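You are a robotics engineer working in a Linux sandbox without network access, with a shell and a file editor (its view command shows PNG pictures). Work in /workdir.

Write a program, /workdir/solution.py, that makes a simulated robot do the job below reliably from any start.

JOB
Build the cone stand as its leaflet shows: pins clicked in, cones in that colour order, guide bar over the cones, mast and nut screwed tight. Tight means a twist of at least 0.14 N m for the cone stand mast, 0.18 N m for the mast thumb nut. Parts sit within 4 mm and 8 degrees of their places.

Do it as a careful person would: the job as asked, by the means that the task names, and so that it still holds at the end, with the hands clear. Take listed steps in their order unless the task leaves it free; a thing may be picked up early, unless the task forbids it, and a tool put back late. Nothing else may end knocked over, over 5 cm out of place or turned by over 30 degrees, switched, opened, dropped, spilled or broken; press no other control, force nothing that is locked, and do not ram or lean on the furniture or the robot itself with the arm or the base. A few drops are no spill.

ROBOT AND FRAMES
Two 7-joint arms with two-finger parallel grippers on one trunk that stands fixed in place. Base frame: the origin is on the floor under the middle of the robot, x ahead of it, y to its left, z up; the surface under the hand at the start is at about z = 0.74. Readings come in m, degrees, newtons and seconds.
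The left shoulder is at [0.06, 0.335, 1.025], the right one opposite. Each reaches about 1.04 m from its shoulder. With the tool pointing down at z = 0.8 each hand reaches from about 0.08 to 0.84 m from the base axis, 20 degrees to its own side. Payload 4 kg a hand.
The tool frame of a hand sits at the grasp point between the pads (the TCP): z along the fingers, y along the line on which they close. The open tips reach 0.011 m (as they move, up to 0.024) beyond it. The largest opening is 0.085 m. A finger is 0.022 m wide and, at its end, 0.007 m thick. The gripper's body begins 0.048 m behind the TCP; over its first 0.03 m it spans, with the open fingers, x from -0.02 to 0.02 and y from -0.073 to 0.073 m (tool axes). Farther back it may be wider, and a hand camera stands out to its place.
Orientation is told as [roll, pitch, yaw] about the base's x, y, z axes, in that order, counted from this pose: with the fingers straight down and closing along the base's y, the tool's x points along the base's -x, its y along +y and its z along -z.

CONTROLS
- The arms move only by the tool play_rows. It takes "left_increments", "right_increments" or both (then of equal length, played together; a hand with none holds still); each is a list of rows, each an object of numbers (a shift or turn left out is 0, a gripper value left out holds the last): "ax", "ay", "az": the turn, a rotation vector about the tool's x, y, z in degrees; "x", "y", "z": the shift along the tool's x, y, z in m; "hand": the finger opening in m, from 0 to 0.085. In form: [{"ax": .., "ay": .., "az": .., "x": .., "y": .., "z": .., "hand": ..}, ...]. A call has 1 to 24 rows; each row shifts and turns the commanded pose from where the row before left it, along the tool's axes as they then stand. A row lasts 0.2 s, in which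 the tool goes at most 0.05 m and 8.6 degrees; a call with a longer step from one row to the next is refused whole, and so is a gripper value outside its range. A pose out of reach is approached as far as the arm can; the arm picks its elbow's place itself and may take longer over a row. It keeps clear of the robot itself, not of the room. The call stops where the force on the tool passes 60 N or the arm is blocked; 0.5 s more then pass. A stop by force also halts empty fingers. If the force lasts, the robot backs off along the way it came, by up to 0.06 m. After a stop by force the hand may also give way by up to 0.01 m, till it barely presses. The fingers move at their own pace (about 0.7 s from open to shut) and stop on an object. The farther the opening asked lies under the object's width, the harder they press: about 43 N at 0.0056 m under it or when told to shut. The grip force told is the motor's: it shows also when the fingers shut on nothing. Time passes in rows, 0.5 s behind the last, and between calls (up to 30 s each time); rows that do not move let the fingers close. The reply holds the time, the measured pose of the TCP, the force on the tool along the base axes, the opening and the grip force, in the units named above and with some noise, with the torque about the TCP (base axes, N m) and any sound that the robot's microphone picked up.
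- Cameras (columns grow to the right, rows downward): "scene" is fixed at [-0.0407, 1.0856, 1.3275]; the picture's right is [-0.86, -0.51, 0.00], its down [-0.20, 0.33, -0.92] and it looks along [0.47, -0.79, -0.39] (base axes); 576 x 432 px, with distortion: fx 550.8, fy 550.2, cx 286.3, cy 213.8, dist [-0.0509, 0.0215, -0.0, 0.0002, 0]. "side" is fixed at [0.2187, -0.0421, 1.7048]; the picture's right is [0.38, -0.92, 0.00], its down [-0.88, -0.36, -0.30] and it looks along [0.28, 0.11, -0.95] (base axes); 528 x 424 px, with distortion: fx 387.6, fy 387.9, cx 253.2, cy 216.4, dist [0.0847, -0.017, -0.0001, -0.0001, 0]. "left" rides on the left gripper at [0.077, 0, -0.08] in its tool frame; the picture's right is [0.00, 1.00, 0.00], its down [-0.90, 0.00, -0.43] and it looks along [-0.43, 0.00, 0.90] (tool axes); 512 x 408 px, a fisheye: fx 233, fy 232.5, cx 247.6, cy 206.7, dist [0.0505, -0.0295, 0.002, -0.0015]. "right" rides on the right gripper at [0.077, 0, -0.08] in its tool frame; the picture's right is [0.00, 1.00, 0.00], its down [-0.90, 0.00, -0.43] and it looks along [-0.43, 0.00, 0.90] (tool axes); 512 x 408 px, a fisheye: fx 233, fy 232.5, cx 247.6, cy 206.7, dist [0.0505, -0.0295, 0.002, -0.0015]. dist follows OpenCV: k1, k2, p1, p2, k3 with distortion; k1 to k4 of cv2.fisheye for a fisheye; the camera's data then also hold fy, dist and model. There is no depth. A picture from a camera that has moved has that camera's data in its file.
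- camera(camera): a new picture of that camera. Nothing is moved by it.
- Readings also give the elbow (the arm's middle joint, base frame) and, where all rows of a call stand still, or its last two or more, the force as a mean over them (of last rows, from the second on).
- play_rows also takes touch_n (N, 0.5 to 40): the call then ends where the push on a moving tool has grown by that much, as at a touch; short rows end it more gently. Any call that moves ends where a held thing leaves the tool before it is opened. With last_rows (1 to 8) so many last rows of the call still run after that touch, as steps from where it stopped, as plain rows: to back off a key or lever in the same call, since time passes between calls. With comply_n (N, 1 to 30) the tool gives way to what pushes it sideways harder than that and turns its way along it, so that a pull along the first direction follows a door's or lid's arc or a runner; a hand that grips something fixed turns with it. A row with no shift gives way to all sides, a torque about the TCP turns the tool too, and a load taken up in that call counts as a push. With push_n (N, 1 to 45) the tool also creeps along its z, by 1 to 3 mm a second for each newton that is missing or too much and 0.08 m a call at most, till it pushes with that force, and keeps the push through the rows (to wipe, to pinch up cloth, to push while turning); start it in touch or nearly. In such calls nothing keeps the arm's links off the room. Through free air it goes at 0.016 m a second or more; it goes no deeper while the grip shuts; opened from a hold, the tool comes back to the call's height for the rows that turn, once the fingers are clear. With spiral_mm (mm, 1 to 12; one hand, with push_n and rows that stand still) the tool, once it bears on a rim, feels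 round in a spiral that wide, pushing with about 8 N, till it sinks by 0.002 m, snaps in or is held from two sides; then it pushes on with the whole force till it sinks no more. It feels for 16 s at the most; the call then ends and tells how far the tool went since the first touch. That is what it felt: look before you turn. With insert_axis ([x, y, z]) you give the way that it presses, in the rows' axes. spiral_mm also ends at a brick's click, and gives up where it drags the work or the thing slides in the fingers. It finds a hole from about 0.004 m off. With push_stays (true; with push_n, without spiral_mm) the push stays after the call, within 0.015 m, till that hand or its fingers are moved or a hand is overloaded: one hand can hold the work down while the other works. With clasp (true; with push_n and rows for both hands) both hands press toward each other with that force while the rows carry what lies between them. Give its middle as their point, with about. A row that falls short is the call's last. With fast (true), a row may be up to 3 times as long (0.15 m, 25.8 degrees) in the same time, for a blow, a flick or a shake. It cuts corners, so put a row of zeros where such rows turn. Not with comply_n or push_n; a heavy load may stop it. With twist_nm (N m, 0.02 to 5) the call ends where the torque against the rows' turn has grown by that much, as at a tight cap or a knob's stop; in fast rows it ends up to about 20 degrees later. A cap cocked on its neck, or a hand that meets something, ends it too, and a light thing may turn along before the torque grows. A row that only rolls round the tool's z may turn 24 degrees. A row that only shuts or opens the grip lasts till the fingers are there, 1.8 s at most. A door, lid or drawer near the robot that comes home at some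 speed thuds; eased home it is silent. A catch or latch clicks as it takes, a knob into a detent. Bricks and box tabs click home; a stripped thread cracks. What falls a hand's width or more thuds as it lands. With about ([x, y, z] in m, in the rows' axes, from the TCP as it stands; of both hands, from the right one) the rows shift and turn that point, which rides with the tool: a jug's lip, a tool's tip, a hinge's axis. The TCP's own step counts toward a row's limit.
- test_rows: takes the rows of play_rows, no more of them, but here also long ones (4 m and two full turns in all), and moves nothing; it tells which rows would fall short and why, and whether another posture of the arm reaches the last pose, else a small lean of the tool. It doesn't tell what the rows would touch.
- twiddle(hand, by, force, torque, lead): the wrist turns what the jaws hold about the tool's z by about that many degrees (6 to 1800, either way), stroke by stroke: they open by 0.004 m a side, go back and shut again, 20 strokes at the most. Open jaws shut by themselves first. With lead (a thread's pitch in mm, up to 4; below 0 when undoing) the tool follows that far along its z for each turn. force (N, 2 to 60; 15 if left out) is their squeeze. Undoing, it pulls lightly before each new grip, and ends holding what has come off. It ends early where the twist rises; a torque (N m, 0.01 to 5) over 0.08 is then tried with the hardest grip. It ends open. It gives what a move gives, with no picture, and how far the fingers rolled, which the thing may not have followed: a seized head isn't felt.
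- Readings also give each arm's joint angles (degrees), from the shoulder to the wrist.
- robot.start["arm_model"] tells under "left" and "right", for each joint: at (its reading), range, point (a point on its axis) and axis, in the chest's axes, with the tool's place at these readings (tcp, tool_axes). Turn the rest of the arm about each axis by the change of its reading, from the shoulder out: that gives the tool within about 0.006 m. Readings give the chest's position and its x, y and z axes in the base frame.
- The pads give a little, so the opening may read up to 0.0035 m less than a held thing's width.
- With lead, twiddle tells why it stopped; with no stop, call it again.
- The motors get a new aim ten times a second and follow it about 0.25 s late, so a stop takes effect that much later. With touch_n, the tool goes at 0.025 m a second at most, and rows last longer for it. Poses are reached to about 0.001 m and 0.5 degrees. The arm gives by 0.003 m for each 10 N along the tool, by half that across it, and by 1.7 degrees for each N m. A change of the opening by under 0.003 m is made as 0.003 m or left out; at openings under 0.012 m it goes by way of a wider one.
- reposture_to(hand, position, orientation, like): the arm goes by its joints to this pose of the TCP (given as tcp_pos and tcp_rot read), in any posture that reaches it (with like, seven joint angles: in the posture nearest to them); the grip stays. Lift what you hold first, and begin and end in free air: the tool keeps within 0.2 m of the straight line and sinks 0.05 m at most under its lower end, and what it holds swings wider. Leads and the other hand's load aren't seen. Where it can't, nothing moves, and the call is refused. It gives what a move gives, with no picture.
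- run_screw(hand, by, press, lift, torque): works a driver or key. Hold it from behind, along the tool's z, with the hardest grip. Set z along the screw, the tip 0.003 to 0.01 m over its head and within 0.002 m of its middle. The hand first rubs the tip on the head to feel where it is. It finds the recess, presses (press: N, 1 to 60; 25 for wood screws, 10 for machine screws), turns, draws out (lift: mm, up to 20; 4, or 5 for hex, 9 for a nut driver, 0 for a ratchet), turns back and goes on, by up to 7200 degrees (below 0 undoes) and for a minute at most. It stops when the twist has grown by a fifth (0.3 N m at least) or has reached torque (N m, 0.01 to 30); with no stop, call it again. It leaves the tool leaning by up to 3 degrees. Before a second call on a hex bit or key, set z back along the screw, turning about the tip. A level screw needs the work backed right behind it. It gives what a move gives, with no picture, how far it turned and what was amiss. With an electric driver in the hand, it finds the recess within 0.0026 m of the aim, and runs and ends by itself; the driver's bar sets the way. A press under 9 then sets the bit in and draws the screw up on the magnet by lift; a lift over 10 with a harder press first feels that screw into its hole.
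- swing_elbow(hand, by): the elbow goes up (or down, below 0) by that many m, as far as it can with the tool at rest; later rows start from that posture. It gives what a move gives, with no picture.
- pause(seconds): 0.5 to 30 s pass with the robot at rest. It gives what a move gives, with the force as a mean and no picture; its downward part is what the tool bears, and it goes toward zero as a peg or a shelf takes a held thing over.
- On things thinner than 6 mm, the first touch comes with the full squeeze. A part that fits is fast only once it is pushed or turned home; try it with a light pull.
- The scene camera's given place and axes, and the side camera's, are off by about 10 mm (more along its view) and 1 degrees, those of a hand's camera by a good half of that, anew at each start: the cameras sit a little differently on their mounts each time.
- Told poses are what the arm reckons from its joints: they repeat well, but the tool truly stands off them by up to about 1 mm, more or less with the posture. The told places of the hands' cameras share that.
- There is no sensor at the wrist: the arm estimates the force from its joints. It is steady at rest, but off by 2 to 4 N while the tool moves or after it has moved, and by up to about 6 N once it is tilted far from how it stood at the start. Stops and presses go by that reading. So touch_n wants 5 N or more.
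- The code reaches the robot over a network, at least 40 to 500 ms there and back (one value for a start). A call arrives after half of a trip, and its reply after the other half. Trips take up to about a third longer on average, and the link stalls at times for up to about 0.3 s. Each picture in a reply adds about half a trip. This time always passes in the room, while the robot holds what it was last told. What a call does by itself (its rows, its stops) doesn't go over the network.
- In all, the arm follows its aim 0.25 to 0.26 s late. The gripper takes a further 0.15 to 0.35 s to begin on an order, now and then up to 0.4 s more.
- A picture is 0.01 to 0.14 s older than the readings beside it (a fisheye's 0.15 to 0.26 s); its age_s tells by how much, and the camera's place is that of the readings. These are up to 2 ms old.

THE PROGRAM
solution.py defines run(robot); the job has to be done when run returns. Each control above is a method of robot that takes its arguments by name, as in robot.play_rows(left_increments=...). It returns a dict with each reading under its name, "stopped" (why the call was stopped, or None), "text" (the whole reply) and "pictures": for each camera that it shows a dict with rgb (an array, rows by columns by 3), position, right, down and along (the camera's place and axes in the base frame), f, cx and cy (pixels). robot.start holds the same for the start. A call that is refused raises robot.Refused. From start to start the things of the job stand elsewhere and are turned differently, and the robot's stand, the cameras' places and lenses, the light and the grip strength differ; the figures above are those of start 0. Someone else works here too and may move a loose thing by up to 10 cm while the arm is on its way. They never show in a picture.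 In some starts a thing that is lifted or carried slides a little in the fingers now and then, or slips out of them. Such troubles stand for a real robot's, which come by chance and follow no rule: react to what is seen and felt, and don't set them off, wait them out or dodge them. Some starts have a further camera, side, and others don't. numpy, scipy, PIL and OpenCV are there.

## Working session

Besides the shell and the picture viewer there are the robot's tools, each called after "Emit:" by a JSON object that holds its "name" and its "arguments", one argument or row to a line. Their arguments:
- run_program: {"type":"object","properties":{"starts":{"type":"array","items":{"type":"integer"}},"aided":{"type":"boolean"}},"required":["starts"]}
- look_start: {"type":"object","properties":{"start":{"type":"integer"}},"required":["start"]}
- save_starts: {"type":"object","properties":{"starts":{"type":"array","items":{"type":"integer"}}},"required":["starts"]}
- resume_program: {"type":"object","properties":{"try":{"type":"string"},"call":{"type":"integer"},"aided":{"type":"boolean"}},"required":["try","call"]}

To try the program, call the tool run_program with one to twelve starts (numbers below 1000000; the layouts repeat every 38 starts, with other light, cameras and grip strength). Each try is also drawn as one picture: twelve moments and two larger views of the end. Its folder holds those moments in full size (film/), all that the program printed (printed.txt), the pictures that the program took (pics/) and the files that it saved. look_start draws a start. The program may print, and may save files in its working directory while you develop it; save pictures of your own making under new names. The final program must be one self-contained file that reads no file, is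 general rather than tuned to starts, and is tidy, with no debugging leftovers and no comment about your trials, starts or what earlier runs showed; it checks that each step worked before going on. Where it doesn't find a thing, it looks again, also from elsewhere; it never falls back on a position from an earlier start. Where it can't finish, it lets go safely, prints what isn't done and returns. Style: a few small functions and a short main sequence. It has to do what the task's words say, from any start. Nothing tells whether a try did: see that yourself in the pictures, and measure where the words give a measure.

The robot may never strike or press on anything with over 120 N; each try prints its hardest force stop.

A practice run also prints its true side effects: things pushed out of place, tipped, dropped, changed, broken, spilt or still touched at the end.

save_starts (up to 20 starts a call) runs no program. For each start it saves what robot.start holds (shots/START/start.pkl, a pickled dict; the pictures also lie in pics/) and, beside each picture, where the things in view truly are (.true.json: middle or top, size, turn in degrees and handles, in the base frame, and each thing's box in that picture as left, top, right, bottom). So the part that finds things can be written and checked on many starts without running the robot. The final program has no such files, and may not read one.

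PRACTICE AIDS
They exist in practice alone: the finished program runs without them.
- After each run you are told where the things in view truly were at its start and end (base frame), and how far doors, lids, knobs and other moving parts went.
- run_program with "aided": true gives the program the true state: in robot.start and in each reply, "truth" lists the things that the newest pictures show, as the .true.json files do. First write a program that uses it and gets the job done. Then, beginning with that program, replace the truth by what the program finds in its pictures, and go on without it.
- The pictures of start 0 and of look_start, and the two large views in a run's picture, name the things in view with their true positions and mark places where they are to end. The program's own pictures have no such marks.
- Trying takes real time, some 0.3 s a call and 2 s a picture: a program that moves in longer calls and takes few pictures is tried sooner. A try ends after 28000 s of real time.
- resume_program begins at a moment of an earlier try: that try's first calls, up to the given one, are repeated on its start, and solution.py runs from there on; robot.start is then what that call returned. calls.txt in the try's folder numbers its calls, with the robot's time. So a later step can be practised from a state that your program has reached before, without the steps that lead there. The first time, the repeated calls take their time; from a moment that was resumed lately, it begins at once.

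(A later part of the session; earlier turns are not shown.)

```bash
cd /workdir; cat src/40_eyes.py
```

```text
# ---------------------------------------------------------------- seeing

# The colour of each kind against the table, in logarithms: red over green, green over blue, least and most brightness.
TINTS = {"base": (0.6, 0.05, -1.1, -0.2), "print": (0.6, 0.05, -2, -0.7), "block": (0.31, 0.38, -1.0, -0.2),
         "orange": (0.62, 0.7, -1.3, 0), "teal": (-0.76, 0, -1.3, 0), "pink": (0.44, -0.14, -0.6, 0.2),
         "nut": (0.25, 0.7, -1.4, 0.4), "pin": (0.02, 0.01, 0.22, 9), "bar": (0, -0.05, -9, -0.8),
         "holder": (0, -0.04, -9, -1.2), "mast": (0, -0.04, -9, -1.2)}
CELL = 0.004
GRID = np.mgrid[0.15:1.1:CELL, -0.6:0.6:CELL].transpose(1, 2, 0)
HIDDEN = 9.0
MOUNT_FREEDOM = (0.012, 0.012, 0.012, 0.005, 0.005, 0.015)  # how far a camera may sit off, in radians and metres
RISES = np.arange(0, 0.033, CELL)  # how much higher than on the bare table a fallen thing may lie


def tinted(thing):
    """The slabs of a thing that have its colour."""
    return thing.slabs[:1 if thing.kind in COLOURS else 2 if thing.kind == "mast" else None]


def sample(image, pixels, outside=0.0, how=cv2.INTER_LINEAR):
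    pixels = pixels.astype(np.float32).reshape(len(pixels), -1, 2)
    return cv2.remap(image, pixels, None, how, borderValue=outside)


def mounted(seen, mount):
    """Points in a camera's told axes, put right by the turn and shift by which it truly sits off."""
    return seen + np.cross(mount[..., :3], seen) + mount[..., 3:]


class View:
    """A picture from a hand's camera: its colours, measured against the table around them, and how streaky it is."""

    def __init__(self, hand, picture):
        self.picture, self.name, self.mount = picture, hand.name, hand.mount
        self.axes = np.array([picture["right"], picture["down"], picture["along"]]).T
        balls = hand_balls(hand.opening)
        balls = balls[(balls[:, 0] < 0.03) & (balls[:, 2] > -0.105)]
        self.fingers = hand.pose[:3] + balls[:, :3] @ hand.axes.T, balls[:, 3]
        smooth = cv2.GaussianBlur(picture["rgb"].astype(np.float32), (0, 0), 0.6)
        red, green, blue = np.log(smooth + 6).transpose(2, 0, 1)
        light = (red + green + blue) / 3
        colours, self.plain = self.balanced(np.dstack([red - green, green - blue, light]))
        self.colours = np.dstack([colours, cv2.GaussianBlur(abs(cv2.Laplacian(light, -1, ksize=3)), (0, 0), 1)])

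    def blind(self):
        """The pixels that show the fingers or nothing."""
        picture, centres = self.picture, self.seen(self.fingers[0])
        blind = np.ones(picture["rgb"].shape[:2], np.uint8)
        cv2.circle(blind, (int(picture["cx"]), int(picture["cy"])), int(1.06 * picture["f"]), 0, -1)
        for pixel, size in zip(self.pixels(centres), self.fingers[1] / np.linalg.norm(centres, axis=1)):
            cv2.circle(blind, pixel.astype(int), int(1.3 * picture["f"] * size + 2), 1, -1)
        return blind

    def balanced(self, colours):
        """The colours less that of the table nearby, and the pixels that look like bare table."""
        grid = np.mgrid[0.25:0.9:0.01, -0.4:0.4:0.01, TABLE:1].transpose(1, 2, 3, 0).reshape(-1, 3)
        pixels, blind = self.pixels(self.seen(grid)), self.blind()
        table = sample(colours, pixels)[sample(blind, pixels, 1) == 0]
        colours = colours - np.median(table[table[:, 2] >= np.median(table[:, 2])], axis=0)
        usual, grey = np.zeros_like(colours), np.hypot(colours[..., 0], colours[..., 1]) < 0.1
        for darker in (0.8, 0.2):
            plain = grey & ((usual - colours)[..., 2] < darker) & (blind == 0)
            sums = cv2.GaussianBlur(np.dstack([colours * plain[..., None], plain]).astype(np.float32), (0, 0), 14)
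            usual = sums[..., :3] / (sums[..., 3:] + 0.02)
        return colours - usual, plain

    def seen(self, points):
        return mounted((points - self.picture["position"]) @ self.axes, self.mount)

    def pixels(self, seen):
        picture, aside = self.picture, np.linalg.norm(seen[..., :2], axis=-1, keepdims=True) + 1e-9
        angle = np.minimum(np.arctan2(aside, seen[..., 2:]), 1.5)
        bent = angle * np.polyval([*picture["dist"][3::-1], 1], angle ** 2)
        return seen[..., :2] / aside * bent * (picture["f"], picture["fy"]) + (picture["cx"], picture["cy"])

    def cover(self, things):
        """For each pixel, how high the known thing is that it shows, and that thing's number, from 1."""
        cover = np.zeros((*self.colours.shape[:2], 2), np.float32)
        lines = []
        for number, thing in enumerate(things, 1):
            for slab in thing.slabs:
                points = thing.world(rings(slab, 0.02, 0.01 if thing.kind == "leaflet" else 0.003, 16))
                lines += zip(points[..., 2].mean(1), [number] * len(points), self.pixels(self.seen(points)))
        for height, number, line in sorted(lines, key=lambda line: line[0]):
            cv2.fillPoly(cover, [np.round(8 * line).astype(np.int32)], (height, number), shift=3)
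        cover[self.blind() > 0] = HIDDEN, 0
        return cover


def likeness(colours, kind):
    """How much colours look like this kind of thing: 1 for its own, 0 for that of the table."""
    red, blue, least, most = TINTS[kind]

    def off(colours):
        shade = colours[..., 2] - np.clip(colours[..., 2], least, most)
        return np.sqrt((colours[..., 0] - red) ** 2 + (colours[..., 1] - blue) ** 2 + (0.6 * shade) ** 2)

    chrome = np.clip(1.3 * colours[..., 3] - 0.15, 0, 0.5) if kind == "mast" else 0
    return np.maximum(1 - off(colours) / off(np.zeros(3)), chrome).astype(np.float32)


def overhead(layers, height):
    """A map of a measure at this height; it is high only where all pictures that see the place agree."""
    count, total, squares = 0.5, 0, 1e-6
    for view, measure, cover in layers:
        pixels = view.pixels(view.seen(np.dstack([GRID, np.full(GRID.shape[:2], height)])))
        visible = sample(cover, pixels, HIDDEN, cv2.INTER_NEAREST) < height - 0.003
        values = visible * sample(measure, pixels)
        count, total, squares = count + visible, total + values, squares + values ** 2
    return (total / count * (total ** 2 / squares / count) ** 1.5).astype(np.float32)


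def table_top(views):
    """The cells of the grid that lie on the table."""
    plain = overhead([(view, view.plain.astype(np.float32), view.blind()) for view in views], TABLE) > 0.3
    _, patches = cv2.connectedComponents(cv2.erode(plain.astype(np.uint8), np.ones((5, 5))))
    largest = patches == np.bincount(patches[patches > 0], minlength=2).argmax()
    return cv2.fillConvexPoly(np.zeros(plain.shape), cv2.convexHull(cv2.findNonZero(largest.astype(np.uint8))), 1)


def search(model, views, things, table):
    """Moves the model across the table to where it best explains the pictures, and tells how well it does."""
    layers = []
    for view in views:
        cover = view.cover(things)
        alike = [thing.kind == "leaflet" or TINTS[thing.kind] == TINTS[model.kind] for thing in things]
        alike = np.array([False, *alike])[cover[..., 1].astype(int)]
        like = likeness(view.colours, model.kind)
        like = 2 * like ** 3 if model.kind == "mast" else like
        layers.append((view, like, cover[..., 0] + np.float32(HIDDEN) * alike))
    shape = Thing(model.kind, model.pose * [0, 0, 1, 0, 1])
    shape.slabs = tinted(shape)
    heights = shape.world(np.c_[shape.slabs[:, :2], shape.slabs[:, 4:6].mean(1)])[:2, 2]
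    rises = RISES if model.fallen else [0]
    maps = [np.max([overhead(layers, height + rise) for rise in rises], axis=0) for height in heights]
    half = int(np.hypot(*shape.world(shape.skin()).T[:2]).max() / CELL) + 4
    cells = np.mgrid[-half:half + 1, -half:half + 1, :1].transpose(1, 2, 3, 0)[:, :, 0] * CELL
    best = -1
    for heading in range(0, 360, 3) if shape.pose[4] or shape.slabs[:, 2:4].any() else [0]:
        shape.pose[3] = heading
        distances = np.array([shape.distance(cells + height * UP[:3]) for height in heights])
        inside, around = distances < CELL / 2, (distances > 0.005) & (distances < 0.014)
        kernels = inside / inside.sum() - 1.2 * around / around.sum()
        score = table * sum(cv2.filter2D(level, -1, kernel) for level, kernel in zip(maps, kernels))
        if score.max() > best:
            best = score.max()
            model.pose[:4] = np.r_[GRID[np.unravel_index(score.argmax(), score.shape)], shape.pose[2:4]]
    return best


def glance(views, points, measure):
    """The mean of a measure of the colours that the pictures show at each of the points."""
    total, count = 0, 1e-6
    for view in views:
        pixels = view.pixels(view.seen(points))
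        visible = sample(view.blind(), pixels, 1) == 0
        total, count = total + visible * measure(sample(view.colours, pixels)), count + visible
    return (total / count).reshape(points.shape[:-1])


def prop_up(model, views):
    """Raises and tilts the model of a fallen thing to where the pictures show most of its colour."""
    skin = core(tinted(model))
    middle = model.world(skin.mean(0))
    tilts = range(-30, 31, 3) if model.lying() or model.kind == "bar" else [0]
    poses = np.array([model.pose + (0, 0, 0, 0, tilt) for tilt in tilts])
    poses[:, :3] = middle - axes(poses[:, 3], poses[:, 4]) @ skin.mean(0)
    poses = np.concatenate([poses + UP * rise for rise in RISES])
    points = poses[:, None, :3] + skin @ np.swapaxes(axes(poses[:, 3], poses[:, 4]), 1, 2)
    like = glance(views, points, lambda colours: likeness(colours, model.kind)).mean(1)
    model.pose = poses[(like - (points[..., 2].min(1) < TABLE - 0.003)).argmax()]


def silhouette(thing, eye):
    """Points of a thing's outline as seen from the eye, each with its tangent and outward way, in its own frame."""
    eye, up, pieces = thing.local(eye), UP[:3], []
    for slab in tinted(thing):
        z0, z1, r0, r1 = slab[4:]
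        inner, ways = rim(slab, 0.005, 40)
        low, high = inner + r0 * ways + z0 * up, inner + r1 * ways + z1 * up
        facing = ((eye - low) * (ways + up * (r0 - r1) / (z1 - z0))).sum(1) > 0
        for points, shown, out in ((low, eye[2] < z0, -up), (high, eye[2] > z1, up)):
            pieces.append(np.stack([points, np.cross(up, ways), ways + out], 1)[facing != shown])
        for i in [] if slab[2:4].any() else np.flatnonzero(facing != np.roll(facing, 1)):
            pieces.append(np.stack(np.broadcast_arrays(spaced(low[i], high[i], 0.003), high[i] - low[i], ways[i]), 1))
    return np.concatenate(pieces)


def edges(view, cover, thing, number, reach):
    """Looks for the thing's outline within so many pixels of where it should be.

    Gives the visible points of the outline, and for each the normal of the plane through the camera
    in which the edge was found, and how sure that edge is.
    """
    outline = silhouette(thing, view.picture["position"])
    points, focal = thing.world(outline[:, 0]), view.picture["f"]
    rays = view.seen(points)
    tangents, outwards = (view.seen(points + outline[:, i] @ axes(*thing.pose[3:]).T) - rays for i in (1, 2))
    rays /= np.linalg.norm(rays, axis=1, keepdims=True)
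    normals = np.cross(tangents, rays)
    normals *= (np.sign((normals * outwards).sum(1)) / (np.linalg.norm(normals, axis=1) + 1e-12))[:, None]
    steps = np.arange(-reach - 2, reach + 2.1, 0.5)
    pixels = view.pixels(rays[:, None] + steps[:, None] / focal * normals[:, None])
    height, shown = sample(cover, pixels[:, len(steps) // 2 + 5], (HIDDEN, 0), cv2.INTER_NEAREST)[:, 0].T
    visible = (shown != number) & (height < points[:, 2] + 0.003)
    colours = sample(view.colours, pixels)
    like = 2 * colours[..., 2] if thing.kind == "pin" else likeness(colours, thing.kind)
    strength = np.linalg.norm((colours[:, 5:-3] - colours[:, 3:-5]) * (1, 1, 0.5, 0), axis=-1)
    sure = np.maximum(like[:, :-8] - like[:, 8:], 0)
    peaks = (strength >= np.roll(strength, 1, 1)) & (strength >= np.roll(strength, -1, 1))
    merit = (peaks * sure * np.sqrt(strength) * np.exp(-(steps[4:-4] / reach) ** 2 / 2))[:, 1:-1]
    row, best = np.arange(len(points)), merit.argmax(1)
    before, peak, after = (strength[row, best + i] for i in range(3))
    offsets = steps[best + 5] + np.clip(0.25 * (after - before) / (2 * peak - before - after + 1e-6), -0.25, 0.25)
    sure = np.minimum(sure[row, best + 1] / 0.4, 1) * (merit[row, best] > 0)
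    return outline[visible, 0], (focal * normals - offsets[:, None] * rays)[visible], sure[visible]


def freedom(thing, views):
    """How far each part of a thing's pose may be off before it is seen. One picture can't tell a height."""
    return (0.004, 0.004, 0.003, 5, 3) if thing.fallen and len(views) > 1 else (0.003, 0.003, 1e-6, 2, 1e-4)


def adjust(subjects, views, things, reaches=(8, 5, 3, 2), mounts=()):
    """Fits the subjects' poses, and any camera mounts given, to their outlines in the pictures.

    Tells for each subject how many points of its outline were in sight, and what share of them was found.
    """
    things = subjects + [thing for thing in things if thing not in subjects]
    start = np.concatenate([thing.pose for thing in subjects] + list(mounts))
    start[5 * len(subjects):] = 0
    spread = np.concatenate([freedom(thing, views) for thing in subjects] + [MOUNT_FREEDOM] * len(mounts))
    for reach in reaches:
        found = []
        for view in views:
            cover = view.cover(things)
            found += [(i, view, *edges(view, cover, thing, i + 1, reach)) for i, thing in enumerate(subjects)]
        counts = [len(entry[2]) for entry in found]
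        owner = np.repeat([entry[0] for entry in found], counts)
        local, planes, sure = (np.concatenate([entry[i] for entry in found]) for i in (2, 3, 4))
        eyes, eye_axes, side = (np.repeat([get(entry[1]) for entry in found], counts, axis=0) for get in (
            lambda view: view.picture["position"], lambda view: view.axes, lambda view: view.name == "right"))

        def misses(pose_step=0, mount_step=0):
            poses = (np.array([thing.pose for thing in subjects]) + pose_step)[owner]
            points = poses[:, :3] + np.einsum("nij,nj->ni", axes(poses[:, 3], poses[:, 4]), local)
            seen = mounted(np.einsum("ni,nij->nj", points - eyes, eye_axes),
                           np.repeat([entry[1].mount for entry in found], counts, axis=0) + mount_step)
            return (planes * seen).sum(1) / np.linalg.norm(seen, axis=1)

        slopes, miss = np.zeros((len(owner), len(start))), misses()
        for i, step in enumerate(1e-5 * np.eye(5)):
            slopes[np.arange(len(owner)), 5 * owner + i] = (misses(pose_step=step) - miss) / 1e-5
        for i, step in enumerate(1e-5 * np.eye(6) if mounts else []):
            slopes[np.arange(len(owner)), 5 * len(subjects) + 6 * side + i] = (misses(mount_step=step) - miss) / 1e-5
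        now, change = np.concatenate([thing.pose for thing in subjects] + list(mounts)), np.zeros(len(start))
        for scale in reach * np.array([1, 0.5, 0.3, 0.25]):
            weighted = slopes.T * sure / (1 + ((miss + slopes @ change) / scale) ** 2)
            change = np.linalg.solve(weighted @ slopes + np.diag(spread ** -2.0),
                                     (start - now) / spread ** 2 - weighted @ miss)
        for values, step in zip([thing.pose for thing in subjects] + list(mounts),
                                np.split(change, np.cumsum([5] * len(subjects) + [6] * len(mounts)))):
            values += step
    counts = np.bincount(owner, minlength=len(subjects))
    agree = sure / (1 + (miss + slopes @ change) ** 4)
    return counts, np.bincount(owner, agree, len(subjects)) / np.maximum(counts, 1)
```

Emit:
{"name": "run_program", "arguments": {
  "starts": [122,123,124,125,126,127,128,129,130,131,132,133],
  "aided": false
}}

```text
start 122: the program ran to its end; ended at 870 s after 526 calls; force stops 0; side effects: none; picture: runs/045_start122/film.png
truly, at the start (base frame, m): cone stand base middle [0.64, 0.302, 0.748], turned -91.0 degrees; cone holder middle [0.704, -0.085, 0.762], turned -80.0 degrees; hemming thread cone middle [0.431, 0.203, 0.789], turned -83.0 degrees; cone holder middle [0.443, 0.09, 0.762], turned 81.0 degrees; hemming thread cone middle [0.552, 0.009, 0.789], turned -160.0 degrees; cone holder middle [0.657, 0.001, 0.762], turned -67.0 degrees; hemming thread cone middle [0.437, -0.131, 0.789], turned -173.0 degrees; thread guide bar middle [0.462, 0.332, 0.746], turned -140.0 degrees; cone stand mast middle [0.685, 0.108, 0.869], turned -91.0 degrees; spool pin middle [0.54, 0.11, 0.796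], turned -91.0 degrees; spool pin middle [0.585, 0.109, 0.796], turned -91.0 degrees; spool pin middle [0.63, 0.109, 0.796], turned -91.0 degrees; mast thumb nut middle [0.739, 0.169, 0.747], turned 178.0 degrees; quilt block frame middle [0.595, 0.535, 0.749], turned -90.0 degrees; square patch middle [0.495, 0.685, 0.753], turned -90.0 degrees; pin block middle [0.615, 0.109, 0.753], turned -91.0 degrees
truly, at the end (base frame, m): cone stand base middle [0.64, 0.302, 0.748], turned -91.0 degrees; cone holder middle [0.617, 0.232, 0.778], turned -30.0 degrees; hemming thread cone middle [0.621, 0.372, 0.81], turned -83.0 degrees; cone holder middle [0.62, 0.372, 0.778], turned 82.0 degrees; hemming thread cone middle [0.619, 0.303, 0.81], turned -159.0 degrees; cone holder middle [0.618, 0.303, 0.778], turned -57.0 degrees; hemming thread cone middle [0.618, 0.232, 0.81], turned -173.0 degrees; thread guide bar middle [0.649, 0.302, 0.952], turned -91.0 degrees; cone stand mast middle [0.678, 0.301, 0.859], turned -62.0 degrees; spool pin middle [0.62, 0.372, 0.786], turned -81.0 degrees; spool pin middle [0.618, 0.303, 0.786], turned -49.0 degrees; spool pin middle [0.617, 0.232, 0.786], turned -91.0 degrees; mast thumb nut middle [0.678, 0.301, 0.966], turned 158.0 degrees; quilt block frame middle [0.595, 0.535, 0.749], turned -90.0 degrees; square patch middle [0.495, 0.685, 0.753], turned -90.0 degrees; strip patch middle [0.525, 0.75, 0.753], turned -90.0 degrees

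start 123: the program ran to its end; ended at 836 s after 523 calls; force stops 0; side effects: none; picture: runs/045_start123/film.png
truly, at the start (base frame, m): cone stand base middle [0.593, 0.228, 0.748], turned -67.0 degrees; cone holder middle [0.52, -0.185, 0.762], turned -12.0 degrees; hemming thread cone middle [0.569, -0.091, 0.789], turned 93.0 degrees; cone holder middle [0.65, -0.043, 0.762], turned -41.0 degrees; hemming thread cone middle [0.705, -0.19, 0.789], turned -80.0 degrees; cone holder middle [0.617, -0.222, 0.762], turned 115.0 degrees; hemming thread cone middle [0.424, 0.005, 0.789], turned -1.0 degrees; thread guide bar middle [0.378, 0.206, 0.746], turned 101.0 degrees; cone stand mast middle [0.723, 0.062, 0.869], turned -89.0 degrees; spool pin middle [0.578, 0.06, 0.796], turned -89.0 degrees; spool pin middle [0.623, 0.06, 0.796], turned -89.0 degrees; spool pin middle [0.668, 0.061, 0.796], turned -89.0 degrees; mast thumb nut middle [0.41, -0.087, 0.747], turned -116.0 degrees; pin block middle [0.653, 0.061, 0.753], turned -89.0 degrees; quilt block frame middle [0.595, 0.485, 0.749], turned -90.0 degrees; cone stand leaflet middle [0.866, 0.081, 0.873], turned -89.0 degrees
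truly, at the end (base frame, m): cone stand base middle [0.593, 0.228, 0.748], turned -67.0 degrees; cone holder middle [0.573, 0.22, 0.778], turned -13.0 degrees; hemming thread cone middle [0.546, 0.285, 0.81], turned 93.0 degrees; cone holder middle [0.545, 0.284, 0.778], turned -42.0 degrees; hemming thread cone middle [0.573, 0.22, 0.81], turned -80.0 degrees; cone holder middle [0.6, 0.155, 0.778], turned 116.0 degrees; hemming thread cone middle [0.6, 0.157, 0.81], turned -1.0 degrees; thread guide bar middle [0.602, 0.231, 0.952], turned -64.0 degrees; cone stand mast middle [0.627, 0.243, 0.859], turned -86.0 degrees; spool pin middle [0.545, 0.284, 0.786], turned -60.0 degrees; spool pin middle [0.572, 0.22, 0.786], turned -29.0 degrees; spool pin middle [0.6, 0.155, 0.786], turned -92.0 degrees; mast thumb nut middle [0.627, 0.243, 0.966], turned -125.0 degrees; square patch middle [0.495, 0.635, 0.753], turned -90.0 degrees; quilt block frame middle [0.595, 0.485, 0.749], turned -90.0 degrees; strip patch middle [0.525, 0.7, 0.753], turned -90.0 degrees

start 124: the program ran to its end; ended at 907 s after 565 calls; force stops 0; side effects: none; picture: runs/045_start124/film.png
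truly, at the start (base frame, m): cone stand base middle [0.645, 0.186, 0.748], turned -83.0 degrees; cone holder middle [0.419, -0.075, 0.762], turned 98.0 degrees; hemming thread cone middle [0.713, -0.229, 0.789], turned -49.0 degrees; cone holder middle [0.605, -0.2, 0.762], turned -57.0 degrees; hemming thread cone middle [0.538, -0.106, 0.789], turned -160.0 degrees; cone holder middle [0.692, -0.073, 0.762], turned -161.0 degrees; hemming thread cone middle [0.42, -0.251, 0.789], turned -8.0 degrees; thread guide bar middle [0.388, 0.248, 0.746], turned -25.0 degrees; cone stand mast middle [0.625, 0.008, 0.869], turned -90.0 degrees; spool pin middle [0.48, 0.009, 0.796], turned -90.0 degrees; spool pin middle [0.525, 0.009, 0.796], turned -90.0 degrees; spool pin middle [0.57, 0.009, 0.796], turned -90.0 degrees; mast thumb nut middle [0.536, 0.268, 0.747], turned 111.0 degrees; pin block middle [0.555, 0.009, 0.753], turned -90.0 degrees; quilt block frame middle [0.595, 0.435, 0.749], turned -90.0 degrees
truly, at the end (base frame, m): cone stand base middle [0.646, 0.186, 0.748], turned -83.0 degrees; cone holder middle [0.615, 0.253, 0.778], turned 97.0 degrees; hemming thread cone middle [0.616, 0.252, 0.81], turned -50.0 degrees; cone holder middle [0.632, 0.113, 0.778], turned -75.0 degrees; hemming thread cone middle [0.622, 0.183, 0.81], turned -162.0 degrees; cone holder middle [0.624, 0.183, 0.778], turned -161.0 degrees; hemming thread cone middle [0.633, 0.114, 0.81], turned -9.0 degrees; thread guide bar middle [0.655, 0.186, 0.952], turned -82.0 degrees; cone stand mast middle [0.683, 0.191, 0.859], turned -56.0 degrees; spool pin middle [0.615, 0.253, 0.786], turned -81.0 degrees; spool pin middle [0.624, 0.183, 0.786], turned -50.0 degrees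; spool pin middle [0.632, 0.113, 0.786], turned -90.0 degrees; mast thumb nut middle [0.683, 0.191, 0.966], turned 93.0 degrees; square patch middle [0.495, 0.585, 0.753], turned -90.0 degrees; strip patch middle [0.525, 0.65, 0.753], turned -90.0 degrees; quilt block frame middle [0.595, 0.435, 0.749], turned -90.0 degrees

start 125: the program ran to its end; ended at 1253 s after 710 calls; force stops 0; side effects: none; picture: runs/045_start125/film.png
truly, at the start (base frame, m): cone stand base middle [0.729, 0.221, 0.748], turned -82.0 degrees; cone holder middle [0.442, 0.26, 0.762], turned 58.0 degrees; hemming thread cone middle [0.645, -0.045, 0.789], turned 69.0 degrees; cone holder middle [0.674, -0.186, 0.762], turned -5.0 degrees; hemming thread cone middle [0.898, -0.156, 0.789], turned 175.0 degrees; cone holder middle [0.439, 0.024, 0.762], turned -22.0 degrees; hemming thread cone middle [0.405, 0.104, 0.789], turned 93.0 degrees; thread guide bar middle [0.565, 0.26, 0.746], turned 87.0 degrees; cone stand mast middle [0.749, 0.05, 0.869], turned -87.0 degrees; spool pin middle [0.604, 0.041, 0.796], turned -87.0 degrees; spool pin middle [0.649, 0.044, 0.796], turned -87.0 degrees; spool pin middle [0.694, 0.047, 0.796], turned -87.0 degrees; mast thumb nut middle [0.739, -0.097, 0.747], turned 81.0 degrees; quilt block frame middle [0.645, 0.485, 0.749], turned -90.0 degrees; pin block middle [0.679, 0.046, 0.753], turned -87.0 degrees; square patch middle [0.545, 0.635, 0.753], turned -90.0 degrees
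truly, at the end (base frame, m): cone stand base middle [0.73, 0.221, 0.748], turned -82.0 degrees; cone holder middle [0.698, 0.287, 0.778], turned 58.0 degrees; hemming thread cone middle [0.699, 0.288, 0.81], turned 69.0 degrees; cone holder middle [0.717, 0.148, 0.778], turned 45.0 degrees; hemming thread cone middle [0.708, 0.216, 0.81], turned -154.0 degrees; cone holder middle [0.708, 0.217, 0.778], turned -2.0 degrees; hemming thread cone middle [0.716, 0.147, 0.81], turned 88.0 degrees; thread guide bar middle [0.739, 0.222, 0.952], turned -83.0 degrees; cone stand mast middle [0.767, 0.226, 0.859], turned -65.0 degrees; spool pin middle [0.698, 0.287, 0.786], turned -79.0 degrees; spool pin middle [0.707, 0.218, 0.786], turned -26.0 degrees; spool pin middle [0.717, 0.148, 0.786], turned -77.0 degrees; mast thumb nut middle [0.767, 0.226, 0.966], turned 62.0 degrees; square patch middle [0.545, 0.635, 0.753], turned -90.0 degrees; quilt block frame middle [0.645, 0.485, 0.749], turned -90.0 degrees; strip patch middle [0.575, 0.7, 0.753], turned -90.0 degrees

start 126: the program ran to its end; ended at 945 s after 517 calls; force stops 0; side effects: none; picture: runs/045_start126/film.png
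truly, at the start (base frame, m): cone stand base middle [0.604, 0.266, 0.748], turned -59.0 degrees; cone holder middle [0.635, -0.169, 0.762], turned -75.0 degrees; hemming thread cone middle [0.401, 0.133, 0.789], turned -134.0 degrees; cone holder middle [0.432, -0.07, 0.762], turned 72.0 degrees; hemming thread cone middle [0.721, -0.106, 0.789], turned -32.0 degrees; cone holder middle [0.69, -0.012, 0.762], turned 166.0 degrees; hemming thread cone middle [0.544, -0.01, 0.789], turned 164.0 degrees; thread guide bar middle [0.401, 0.324, 0.746], turned -60.0 degrees; cone stand mast middle [0.703, 0.079, 0.869], turned -90.0 degrees; spool pin middle [0.558, 0.08, 0.796], turned -90.0 degrees; spool pin middle [0.603, 0.08, 0.796], turned -90.0 degrees; spool pin middle [0.648, 0.079, 0.796], turned -90.0 degrees; mast thumb nut middle [0.425, 0.062, 0.747], turned -57.0 degrees; quilt block frame middle [0.595, 0.535, 0.749], turned -90.0 degrees; pin block middle [0.633, 0.08, 0.753], turned -90.0 degrees; square patch middle [0.495, 0.685, 0.753], turned -90.0 degrees
truly, at the end (base frame, m): cone stand base middle [0.605, 0.266, 0.748], turned -59.0 degrees; cone holder middle [0.622, 0.195, 0.778], turned -76.0 degrees; hemming thread cone middle [0.55, 0.315, 0.81], turned -133.0 degrees; cone holder middle [0.549, 0.314, 0.778], turned 72.0 degrees; hemming thread cone middle [0.585, 0.254, 0.81], turned -33.0 degrees; cone holder middle [0.585, 0.255, 0.778], turned -114.0 degrees; hemming thread cone middle [0.621, 0.195, 0.81], turned 164.0 degrees; thread guide bar middle [0.612, 0.271, 0.952], turned -59.0 degrees; cone stand mast middle [0.637, 0.285, 0.859], turned -89.0 degrees; spool pin middle [0.549, 0.314, 0.786], turned -50.0 degrees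; spool pin middle [0.585, 0.254, 0.786], turned -20.0 degrees; spool pin middle [0.622, 0.194, 0.786], turned -90.0 degrees; mast thumb nut middle [0.637, 0.285, 0.966], turned -78.0 degrees; quilt block frame middle [0.595, 0.535, 0.749], turned -90.0 degrees; square patch middle [0.495, 0.685, 0.753], turned -90.0 degrees; strip patch middle [0.525, 0.75, 0.753], turned -90.0 degrees

start 127: the program ran to its end; ended at 1028 s after 540 calls; force stops 0; side effects: none; picture: runs/045_start127/film.png
truly, at the start (base frame, m): cone stand base middle [0.664, 0.244, 0.748], turned -71.0 degrees; cone holder middle [0.419, 0.162, 0.762], turned 26.0 degrees; hemming thread cone middle [0.312, 0.047, 0.789], turned 99.0 degrees; cone holder middle [0.447, 0.046, 0.762], turned 90.0 degrees; hemming thread cone middle [0.619, -0.133, 0.789], turned 61.0 degrees; cone holder middle [0.665, 0.0, 0.762], turned -115.0 degrees; hemming thread cone middle [0.531, -0.045, 0.789], turned -83.0 degrees; thread guide bar middle [0.433, 0.321, 0.746], turned -104.0 degrees; cone stand mast middle [0.697, 0.082, 0.869], turned -87.0 degrees; spool pin middle [0.552, 0.076, 0.796], turned -87.0 degrees; spool pin middle [0.597, 0.078, 0.796], turned -87.0 degrees; spool pin middle [0.642, 0.08, 0.796], turned -87.0 degrees; mast thumb nut middle [0.527, -0.169, 0.747], turned -127.0 degrees; pin block middle [0.627, 0.079, 0.753], turned -87.0 degrees; quilt block frame middle [0.595, 0.485, 0.749], turned -90.0 degrees
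truly, at the end (base frame, m): cone stand base middle [0.665, 0.245, 0.748], turned -71.0 degrees; cone holder middle [0.621, 0.303, 0.778], turned 26.0 degrees; hemming thread cone middle [0.621, 0.304, 0.81], turned 99.0 degrees; cone holder middle [0.644, 0.238, 0.778], turned 130.0 degrees; hemming thread cone middle [0.645, 0.238, 0.81], turned 61.0 degrees; cone holder middle [0.667, 0.171, 0.778], turned -96.0 degrees; hemming thread cone middle [0.667, 0.171, 0.81], turned -87.0 degrees; thread guide bar middle [0.673, 0.248, 0.952], turned -72.0 degrees; cone stand mast middle [0.7, 0.257, 0.859], turned -56.0 degrees; spool pin middle [0.621, 0.303, 0.786], turned -58.0 degrees; spool pin middle [0.644, 0.237, 0.786], turned -27.0 degrees; spool pin middle [0.667, 0.171, 0.786], turned -91.0 degrees; mast thumb nut middle [0.7, 0.257, 0.966], turned -133.0 degrees; square patch middle [0.495, 0.635, 0.753], turned -90.0 degrees; quilt block frame middle [0.595, 0.485, 0.749], turned -90.0 degrees; strip patch middle [0.525, 0.7, 0.753], turned -90.0 degrees

start 128: the program ran to its end; ended at 1271 s after 690 calls; force stops 0; side effects: none; picture: runs/045_start128/film.png
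truly, at the start (base frame, m): cone stand base middle [0.727, 0.241, 0.748], turned -97.0 degrees; cone holder middle [0.478, -0.097, 0.762], turned -35.0 degrees; hemming thread cone middle [0.599, 0.315, 0.789], turned -151.0 degrees; cone holder middle [0.538, -0.19, 0.762], turned 67.0 degrees; hemming thread cone middle [0.629, -0.069, 0.789], turned 105.0 degrees; cone holder middle [0.721, -0.113, 0.762], turned 145.0 degrees; hemming thread cone middle [0.462, 0.074, 0.789], turned -51.0 degrees; thread guide bar middle [0.464, 0.298, 0.746], turned -66.0 degrees; cone stand mast middle [0.723, 0.023, 0.869], turned -91.0 degrees; spool pin middle [0.578, 0.025, 0.796], turned -91.0 degrees; spool pin middle [0.623, 0.024, 0.796], turned -91.0 degrees; spool pin middle [0.668, 0.024, 0.796], turned -91.0 degrees; mast thumb nut middle [0.722, 0.084, 0.747], turned 125.0 degrees; quilt block frame middle [0.645, 0.485, 0.749], turned -90.0 degrees; square patch middle [0.545, 0.635, 0.753], turned -90.0 degrees; pin block middle [0.653, 0.024, 0.753], turned -91.0 degrees
truly, at the end (base frame, m): cone stand base middle [0.728, 0.241, 0.748], turned -97.0 degrees; cone holder middle [0.714, 0.313, 0.778], turned -37.0 degrees; hemming thread cone middle [0.715, 0.314, 0.81], turned -150.0 degrees; cone holder middle [0.706, 0.243, 0.778], turned 77.0 degrees; hemming thread cone middle [0.705, 0.244, 0.81], turned 105.0 degrees; cone holder middle [0.697, 0.174, 0.778], turned 125.0 degrees; hemming thread cone middle [0.697, 0.174, 0.81], turned -50.0 degrees; thread guide bar middle [0.737, 0.24, 0.952], turned -97.0 degrees; cone stand mast middle [0.765, 0.236, 0.859], turned -60.0 degrees; spool pin middle [0.714, 0.313, 0.786], turned -91.0 degrees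; spool pin middle [0.705, 0.244, 0.786], turned -60.0 degrees; spool pin middle [0.697, 0.174, 0.786], turned -91.0 degrees; mast thumb nut middle [0.765, 0.236, 0.966], turned 55.0 degrees; square patch middle [0.545, 0.635, 0.753], turned -90.0 degrees; quilt block frame middle [0.645, 0.485, 0.749], turned -90.0 degrees; strip patch middle [0.575, 0.7, 0.753], turned -90.0 degrees

start 129: the program ran to its end; ended at 1194 s after 721 calls; force stops 0; side effects: none; picture: runs/045_start129/film.png
truly, at the start (base frame, m): cone stand base middle [0.713, 0.128, 0.748], turned 126.0 degrees; cone holder middle [0.473, -0.075, 0.762], turned 79.0 degrees; hemming thread cone middle [0.59, -0.051, 0.789], turned 157.0 degrees; cone holder middle [0.477, 0.011, 0.762], turned 168.0 degrees; hemming thread cone middle [0.768, -0.207, 0.789], turned 3.0 degrees; cone holder middle [0.829, -0.279, 0.762], turned 93.0 degrees; hemming thread cone middle [0.536, -0.17, 0.789], turned -88.0 degrees; thread guide bar middle [0.499, 0.195, 0.746], turned -91.0 degrees; cone stand mast middle [0.814, -0.095, 0.869], turned -93.0 degrees; spool pin middle [0.669, -0.088, 0.796], turned -93.0 degrees; spool pin middle [0.714, -0.09, 0.796], turned -93.0 degrees; spool pin middle [0.759, -0.092, 0.796], turned -93.0 degrees; mast thumb nut middle [0.702, -0.235, 0.747], turned -130.0 degrees; pin block middle [0.744, -0.091, 0.753], turned -93.0 degrees
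truly, at the end (base frame, m): cone stand base middle [0.713, 0.128, 0.748], turned 126.0 degrees; cone holder middle [0.731, 0.14, 0.778], turned 99.0 degrees; hemming thread cone middle [0.771, 0.083, 0.81], turned -138.0 degrees; cone holder middle [0.772, 0.084, 0.778], turned -162.0 degrees; hemming thread cone middle [0.73, 0.139, 0.81], turned -17.0 degrees; cone holder middle [0.69, 0.197, 0.778], turned 52.0 degrees; hemming thread cone middle [0.689, 0.196, 0.81], turned -87.0 degrees; thread guide bar middle [0.706, 0.122, 0.952], turned 127.0 degrees; cone stand mast middle [0.683, 0.106, 0.859], turned -79.0 degrees; spool pin middle [0.772, 0.084, 0.786], turned -133.0 degrees; spool pin middle [0.731, 0.141, 0.786], turned -155.0 degrees; spool pin middle [0.69, 0.197, 0.786], turned -103.0 degrees; mast thumb nut middle [0.683, 0.106, 0.966], turned -152.0 degrees; square patch middle [0.595, 0.535, 0.753], turned -90.0 degrees; strip patch middle [0.625, 0.6, 0.753], turned -90.0 degrees; strip patch middle [0.64, 0.665, 0.753], turned -90.0 degrees

start 130: the program ran to its end; ended at 1295 s after 750 calls; force stops 0; side effects: none; picture: runs/045_start130/film.png
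truly, at the start (base frame, m): cone stand base middle [0.59, 0.125, 0.748], turned -92.0 degrees; cone holder middle [0.486, -0.221, 0.762], turned -32.0 degrees; hemming thread cone middle [0.498, -0.334, 0.789], turned 128.0 degrees; cone holder middle [0.807, -0.281, 0.762], turned 98.0 degrees; hemming thread cone middle [0.608, -0.17, 0.789], turned -63.0 degrees; cone holder middle [0.708, -0.102, 0.762], turned 15.0 degrees; hemming thread cone middle [0.317, -0.017, 0.789], turned 95.0 degrees; thread guide bar middle [0.411, 0.165, 0.746], turned 112.0 degrees; cone stand mast middle [0.673, -0.022, 0.869], turned -88.0 degrees; spool pin middle [0.528, -0.026, 0.796], turned -88.0 degrees; spool pin middle [0.573, -0.025, 0.796], turned -88.0 degrees; spool pin middle [0.618, -0.024, 0.796], turned -88.0 degrees; mast thumb nut middle [0.522, -0.093, 0.747], turned -96.0 degrees; pin block middle [0.603, -0.024, 0.753], turned -88.0 degrees; quilt block frame middle [0.595, 0.385, 0.749], turned -90.0 degrees; cone stand leaflet middle [0.873, -0.007, 0.873], turned -88.0 degrees
truly, at the end (base frame, m): cone stand base middle [0.591, 0.125, 0.748], turned -92.0 degrees; cone holder middle [0.569, 0.125, 0.778], turned -25.0 degrees; hemming thread cone middle [0.571, 0.196, 0.81], turned 118.0 degrees; cone holder middle [0.566, 0.055, 0.778], turned 128.0 degrees; hemming thread cone middle [0.569, 0.124, 0.81], turned -64.0 degrees; cone holder middle [0.571, 0.196, 0.778], turned 18.0 degrees; hemming thread cone middle [0.567, 0.055, 0.81], turned 95.0 degrees; thread guide bar middle [0.599, 0.125, 0.95], turned -92.0 degrees; cone stand mast middle [0.628, 0.124, 0.859], turned -73.0 degrees; spool pin middle [0.571, 0.196, 0.786], turned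 -79.0 degrees; spool pin middle [0.568, 0.125, 0.786], turned -47.0 degrees; spool pin middle [0.566, 0.055, 0.786], turned -88.0 degrees; mast thumb nut middle [0.522, -0.093, 0.747], turned -96.0 degrees; square patch middle [0.495, 0.535, 0.753], turned -90.0 degrees; strip patch middle [0.525, 0.6, 0.753], turned -90.0 degrees; strip patch middle [0.54, 0.665, 0.753], turned -90.0 degrees
Stopped because the fingers met something at the nut. Not done: setting the nut on, running the nut down, turning the bar over the cones, screwing the nut tight, the last look

start 131: the program ran to its end; ended at 1242 s after 758 calls; force stops 0; side effects: none; picture: runs/045_start131/film.png
truly, at the start (base frame, m): cone stand base middle [0.715, 0.208, 0.748], turned -97.0 degrees; cone holder middle [0.458, 0.044, 0.762], turned -96.0 degrees; hemming thread cone middle [0.723, -0.124, 0.789], turned 104.0 degrees; cone holder middle [0.613, -0.052, 0.762], turned -154.0 degrees; hemming thread cone middle [0.618, -0.145, 0.789], turned 156.0 degrees; cone holder middle [0.724, -0.039, 0.762], turned -76.0 degrees; hemming thread cone middle [0.444, 0.148, 0.789], turned -18.0 degrees; thread guide bar middle [0.538, 0.286, 0.746], turned -19.0 degrees; cone stand mast middle [0.727, 0.039, 0.869], turned -88.0 degrees; spool pin middle [0.582, 0.035, 0.796], turned -88.0 degrees; spool pin middle [0.627, 0.036, 0.796], turned -88.0 degrees; spool pin middle [0.672, 0.038, 0.796], turned -88.0 degrees; mast thumb nut middle [0.549, 0.146, 0.747], turned -59.0 degrees; quilt block frame middle [0.645, 0.485, 0.749], turned -90.0 degrees; pin block middle [0.657, 0.037, 0.753], turned -88.0 degrees; square patch middle [0.545, 0.635, 0.753], turned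 -90.0 degrees
truly, at the end (base frame, m): cone stand base middle [0.715, 0.208, 0.748], turned -97.0 degrees; cone holder middle [0.702, 0.281, 0.778], turned -90.0 degrees; hemming thread cone middle [0.703, 0.281, 0.81], turned 91.0 degrees; cone holder middle [0.693, 0.211, 0.778], turned -153.0 degrees; hemming thread cone middle [0.693, 0.212, 0.81], turned 161.0 degrees; cone holder middle [0.685, 0.142, 0.778], turned -25.0 degrees; hemming thread cone middle [0.685, 0.141, 0.81], turned -18.0 degrees; thread guide bar middle [0.725, 0.208, 0.952], turned -98.0 degrees; cone stand mast middle [0.753, 0.204, 0.859], turned -59.0 degrees; spool pin middle [0.702, 0.281, 0.786], turned -92.0 degrees; spool pin middle [0.693, 0.211, 0.786], turned -58.0 degrees; spool pin middle [0.684, 0.142, 0.786], turned -87.0 degrees; mast thumb nut middle [0.752, 0.204, 0.966], turned -85.0 degrees; square patch middle [0.545, 0.635, 0.753], turned -90.0 degrees; quilt block frame middle [0.645, 0.485, 0.749], turned -90.0 degrees; strip patch middle [0.575, 0.7, 0.753], turned -90.0 degrees

start 132: the program ran to its end; ended at 1072 s after 593 calls; force stops 0; side effects: none; picture: runs/045_start132/film.png
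truly, at the start (base frame, m): cone stand base middle [0.677, 0.133, 0.748], turned -101.0 degrees; cone holder middle [0.497, 0.034, 0.762], turned 74.0 degrees; hemming thread cone middle [0.622, -0.175, 0.789], turned 175.0 degrees; cone holder middle [0.704, -0.12, 0.762], turned 31.0 degrees; hemming thread cone middle [0.714, -0.248, 0.789], turned -51.0 degrees; cone holder middle [0.402, 0.031, 0.762], turned 134.0 degrees; hemming thread cone middle [0.44, -0.181, 0.789], turned 70.0 degrees; thread guide bar middle [0.449, 0.178, 0.746], turned -106.0 degrees; cone stand mast middle [0.722, -0.043, 0.869], turned -91.0 degrees; spool pin middle [0.577, -0.04, 0.796], turned -91.0 degrees; spool pin middle [0.622, -0.041, 0.796], turned -91.0 degrees; spool pin middle [0.667, -0.042, 0.796], turned -91.0 degrees; mast thumb nut middle [0.522, -0.106, 0.747], turned -44.0 degrees; quilt block frame middle [0.595, 0.385, 0.749], turned -90.0 degrees; pin block middle [0.652, -0.042, 0.753], turned -91.0 degrees; cone stand leaflet middle [0.874, 0.046, 0.873], turned -89.0 degrees
truly, at the end (base frame, m): cone stand base middle [0.677, 0.132, 0.748], turned -101.0 degrees; cone holder middle [0.655, 0.137, 0.778], turned 84.0 degrees; hemming thread cone middle [0.669, 0.205, 0.81], turned 175.0 degrees; cone holder middle [0.642, 0.068, 0.778], turned 30.0 degrees; hemming thread cone middle [0.655, 0.136, 0.81], turned -51.0 degrees; cone holder middle [0.668, 0.205, 0.778], turned 134.0 degrees; hemming thread cone middle [0.642, 0.067, 0.81], turned 70.0 degrees; thread guide bar middle [0.686, 0.13, 0.952], turned -100.0 degrees; cone stand mast middle [0.714, 0.125, 0.859], turned -119.0 degrees; spool pin middle [0.668, 0.205, 0.786], turned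 -91.0 degrees; spool pin middle [0.655, 0.136, 0.786], turned -61.0 degrees; spool pin middle [0.642, 0.068, 0.786], turned -89.0 degrees; mast thumb nut middle [0.714, 0.125, 0.966], turned -62.0 degrees; square patch middle [0.495, 0.535, 0.753], turned -90.0 degrees; strip patch middle [0.525, 0.6, 0.753], turned -90.0 degrees; strip patch middle [0.54, 0.665, 0.753], turned -90.0 degrees

start 133: the program ran to its end; ended at 926 s after 577 calls; force stops 0; side effects: none; picture: runs/045_start133/film.png
truly, at the start (base frame, m): cone stand base middle [0.652, 0.125, 0.748], turned -91.0 degrees; cone holder middle [0.521, -0.171, 0.762], turned -47.0 degrees; hemming thread cone middle [0.645, -0.29, 0.789], turned -39.0 degrees; cone holder middle [0.301, -0.016, 0.762], turned 82.0 degrees; hemming thread cone middle [0.648, -0.185, 0.789], turned -4.0 degrees; cone holder middle [0.748, -0.251, 0.762], turned -154.0 degrees; hemming thread cone middle [0.338, -0.17, 0.789], turned 97.0 degrees; thread guide bar middle [0.436, 0.124, 0.746], turned -171.0 degrees; cone stand mast middle [0.694, -0.072, 0.869], turned -87.0 degrees; spool pin middle [0.549, -0.08, 0.796], turned -87.0 degrees; spool pin middle [0.594, -0.077, 0.796], turned -87.0 degrees; spool pin middle [0.639, -0.075, 0.796], turned -87.0 degrees; mast thumb nut middle [0.471, -0.036, 0.747], turned -109.0 degrees; pin block middle [0.624, -0.076, 0.753], turned -87.0 degrees; quilt block frame middle [0.595, 0.385, 0.749], turned -90.0 degrees
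truly, at the end (base frame, m): cone stand base middle [0.652, 0.125, 0.748], turned -91.0 degrees; cone holder middle [0.63, 0.126, 0.778], turned -34.0 degrees; hemming thread cone middle [0.633, 0.195, 0.81], turned -50.0 degrees; cone holder middle [0.632, 0.195, 0.778], turned 81.0 degrees; hemming thread cone middle [0.631, 0.125, 0.81], turned -4.0 degrees; cone holder middle [0.629, 0.055, 0.778], turned -154.0 degrees; hemming thread cone middle [0.629, 0.055, 0.81], turned 94.0 degrees; thread guide bar middle [0.661, 0.125, 0.952], turned -93.0 degrees; cone stand mast middle [0.69, 0.124, 0.859], turned -115.0 degrees; spool pin middle [0.631, 0.195, 0.786], turned -78.0 degrees; spool pin middle [0.63, 0.125, 0.786], turned -46.0 degrees; spool pin middle [0.628, 0.055, 0.786], turned -86.0 degrees; mast thumb nut middle [0.69, 0.124, 0.966], turned -127.0 degrees; square patch middle [0.495, 0.535, 0.753], turned -90.0 degrees; strip patch middle [0.525, 0.6, 0.753], turned -90.0 degrees; strip patch middle [0.54, 0.665, 0.753], turned -90.0 degrees
```

View /workdir/runs/045_start130/film.png

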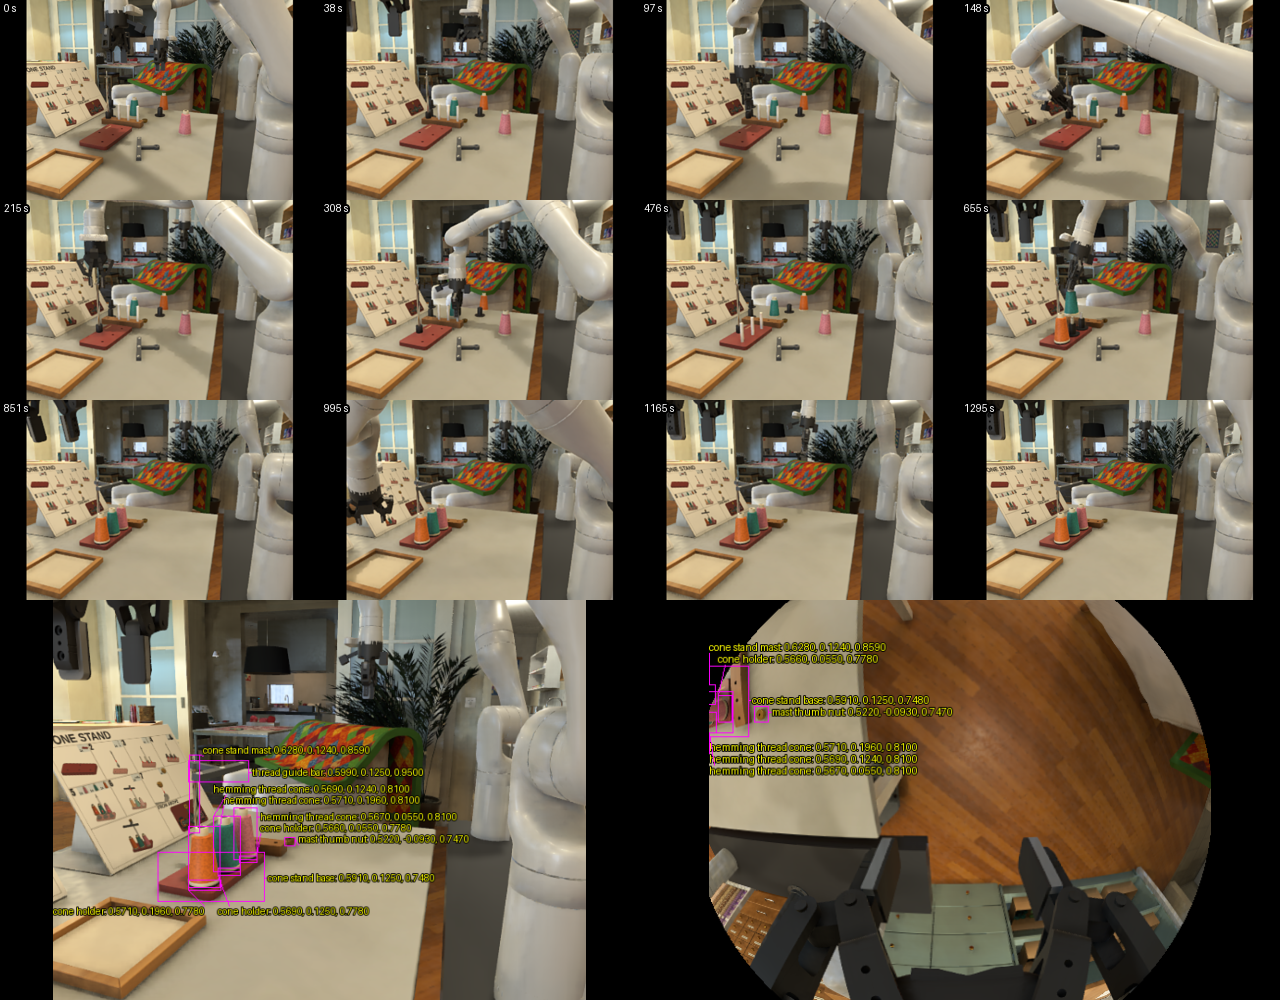

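```bash
cd /workdir/runs/045_start130; ls; ls pics | wc -l; ls pics | tail -50 | tr '\n' ' '; grep camera calls.txt | tail -50 | tr '\n' ';'
```

```text
calls.txt
film
film.png
pics
printed.txt
solution.py
284
697_left.json 697_left.png 704_left.json 704_left.png 709_left.json 709_left.png 714_left.json 714_left.png 717_left.json 717_left.png 720_left.json 720_left.png 724_right.json 724_right.png 728_right.json 728_right.png 734_right.json 734_right.png 737_right.json 737_right.png 740_right.json 740_right.png 745_left.json 745_left.png 748_left.json 748_left.png 755_left.json 755_left.png 759_left.json 759_left.png 764_left.json 764_left.png 767_left.json 767_left.png 771_left.json 771_left.png 775_right.json 775_right.png 779_right.json 779_right.png 784_right.json 784_right.png 787_right.json 787_right.png 790_right.json 790_right.png 796_left.json 796_left.png 800_left.json 800_left.png 546 907.5 s camera;549 909.9 s camera;557 929.3 s camera;560 933.9 s camera;563 938.0 s camera;566 940.9 s camera;569 945.0 s camera;573 954.2 s camera;577 965.4 s camera;582 979.0 s camera;585 983.4 s camera;588 987.6 s camera;593 997.6 s camera;596 1000.2 s camera;604 1019.5 s camera;607 1023.4 s camera;610 1027.4 s camera;613 1031.8 s camera;616 1036.2 s camera;620 1045.5 s camera;624 1055.2 s camera;629 1067.3 s camera;632 1070.2 s camera;635 1074.2 s camera;640 1084.8 s camera;644 1088.0 s camera;651 1101.2 s camera;655 1112.4 s camera;660 1125.9 s camera;663 1128.8 s camera;666 1133.0 s camera;670 1142.3 s camera;674 1153.4 s camera;679 1166.9 s camera;682 1169.8 s camera;685 1174.2 s camera;690 1183.5 s camera;693 1185.9 s camera;700 1199.1 s camera;704 1209.0 s camera;709 1221.4 s camera;712 1224.3 s camera;715 1228.4 s camera;719 1237.5 s camera;723 1247.2 s camera;728 1257.8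 s camera;731 1260.8 s camera;734 1264.9 s camera;740 1277.3 s camera;744 1280.5 s camera;
```

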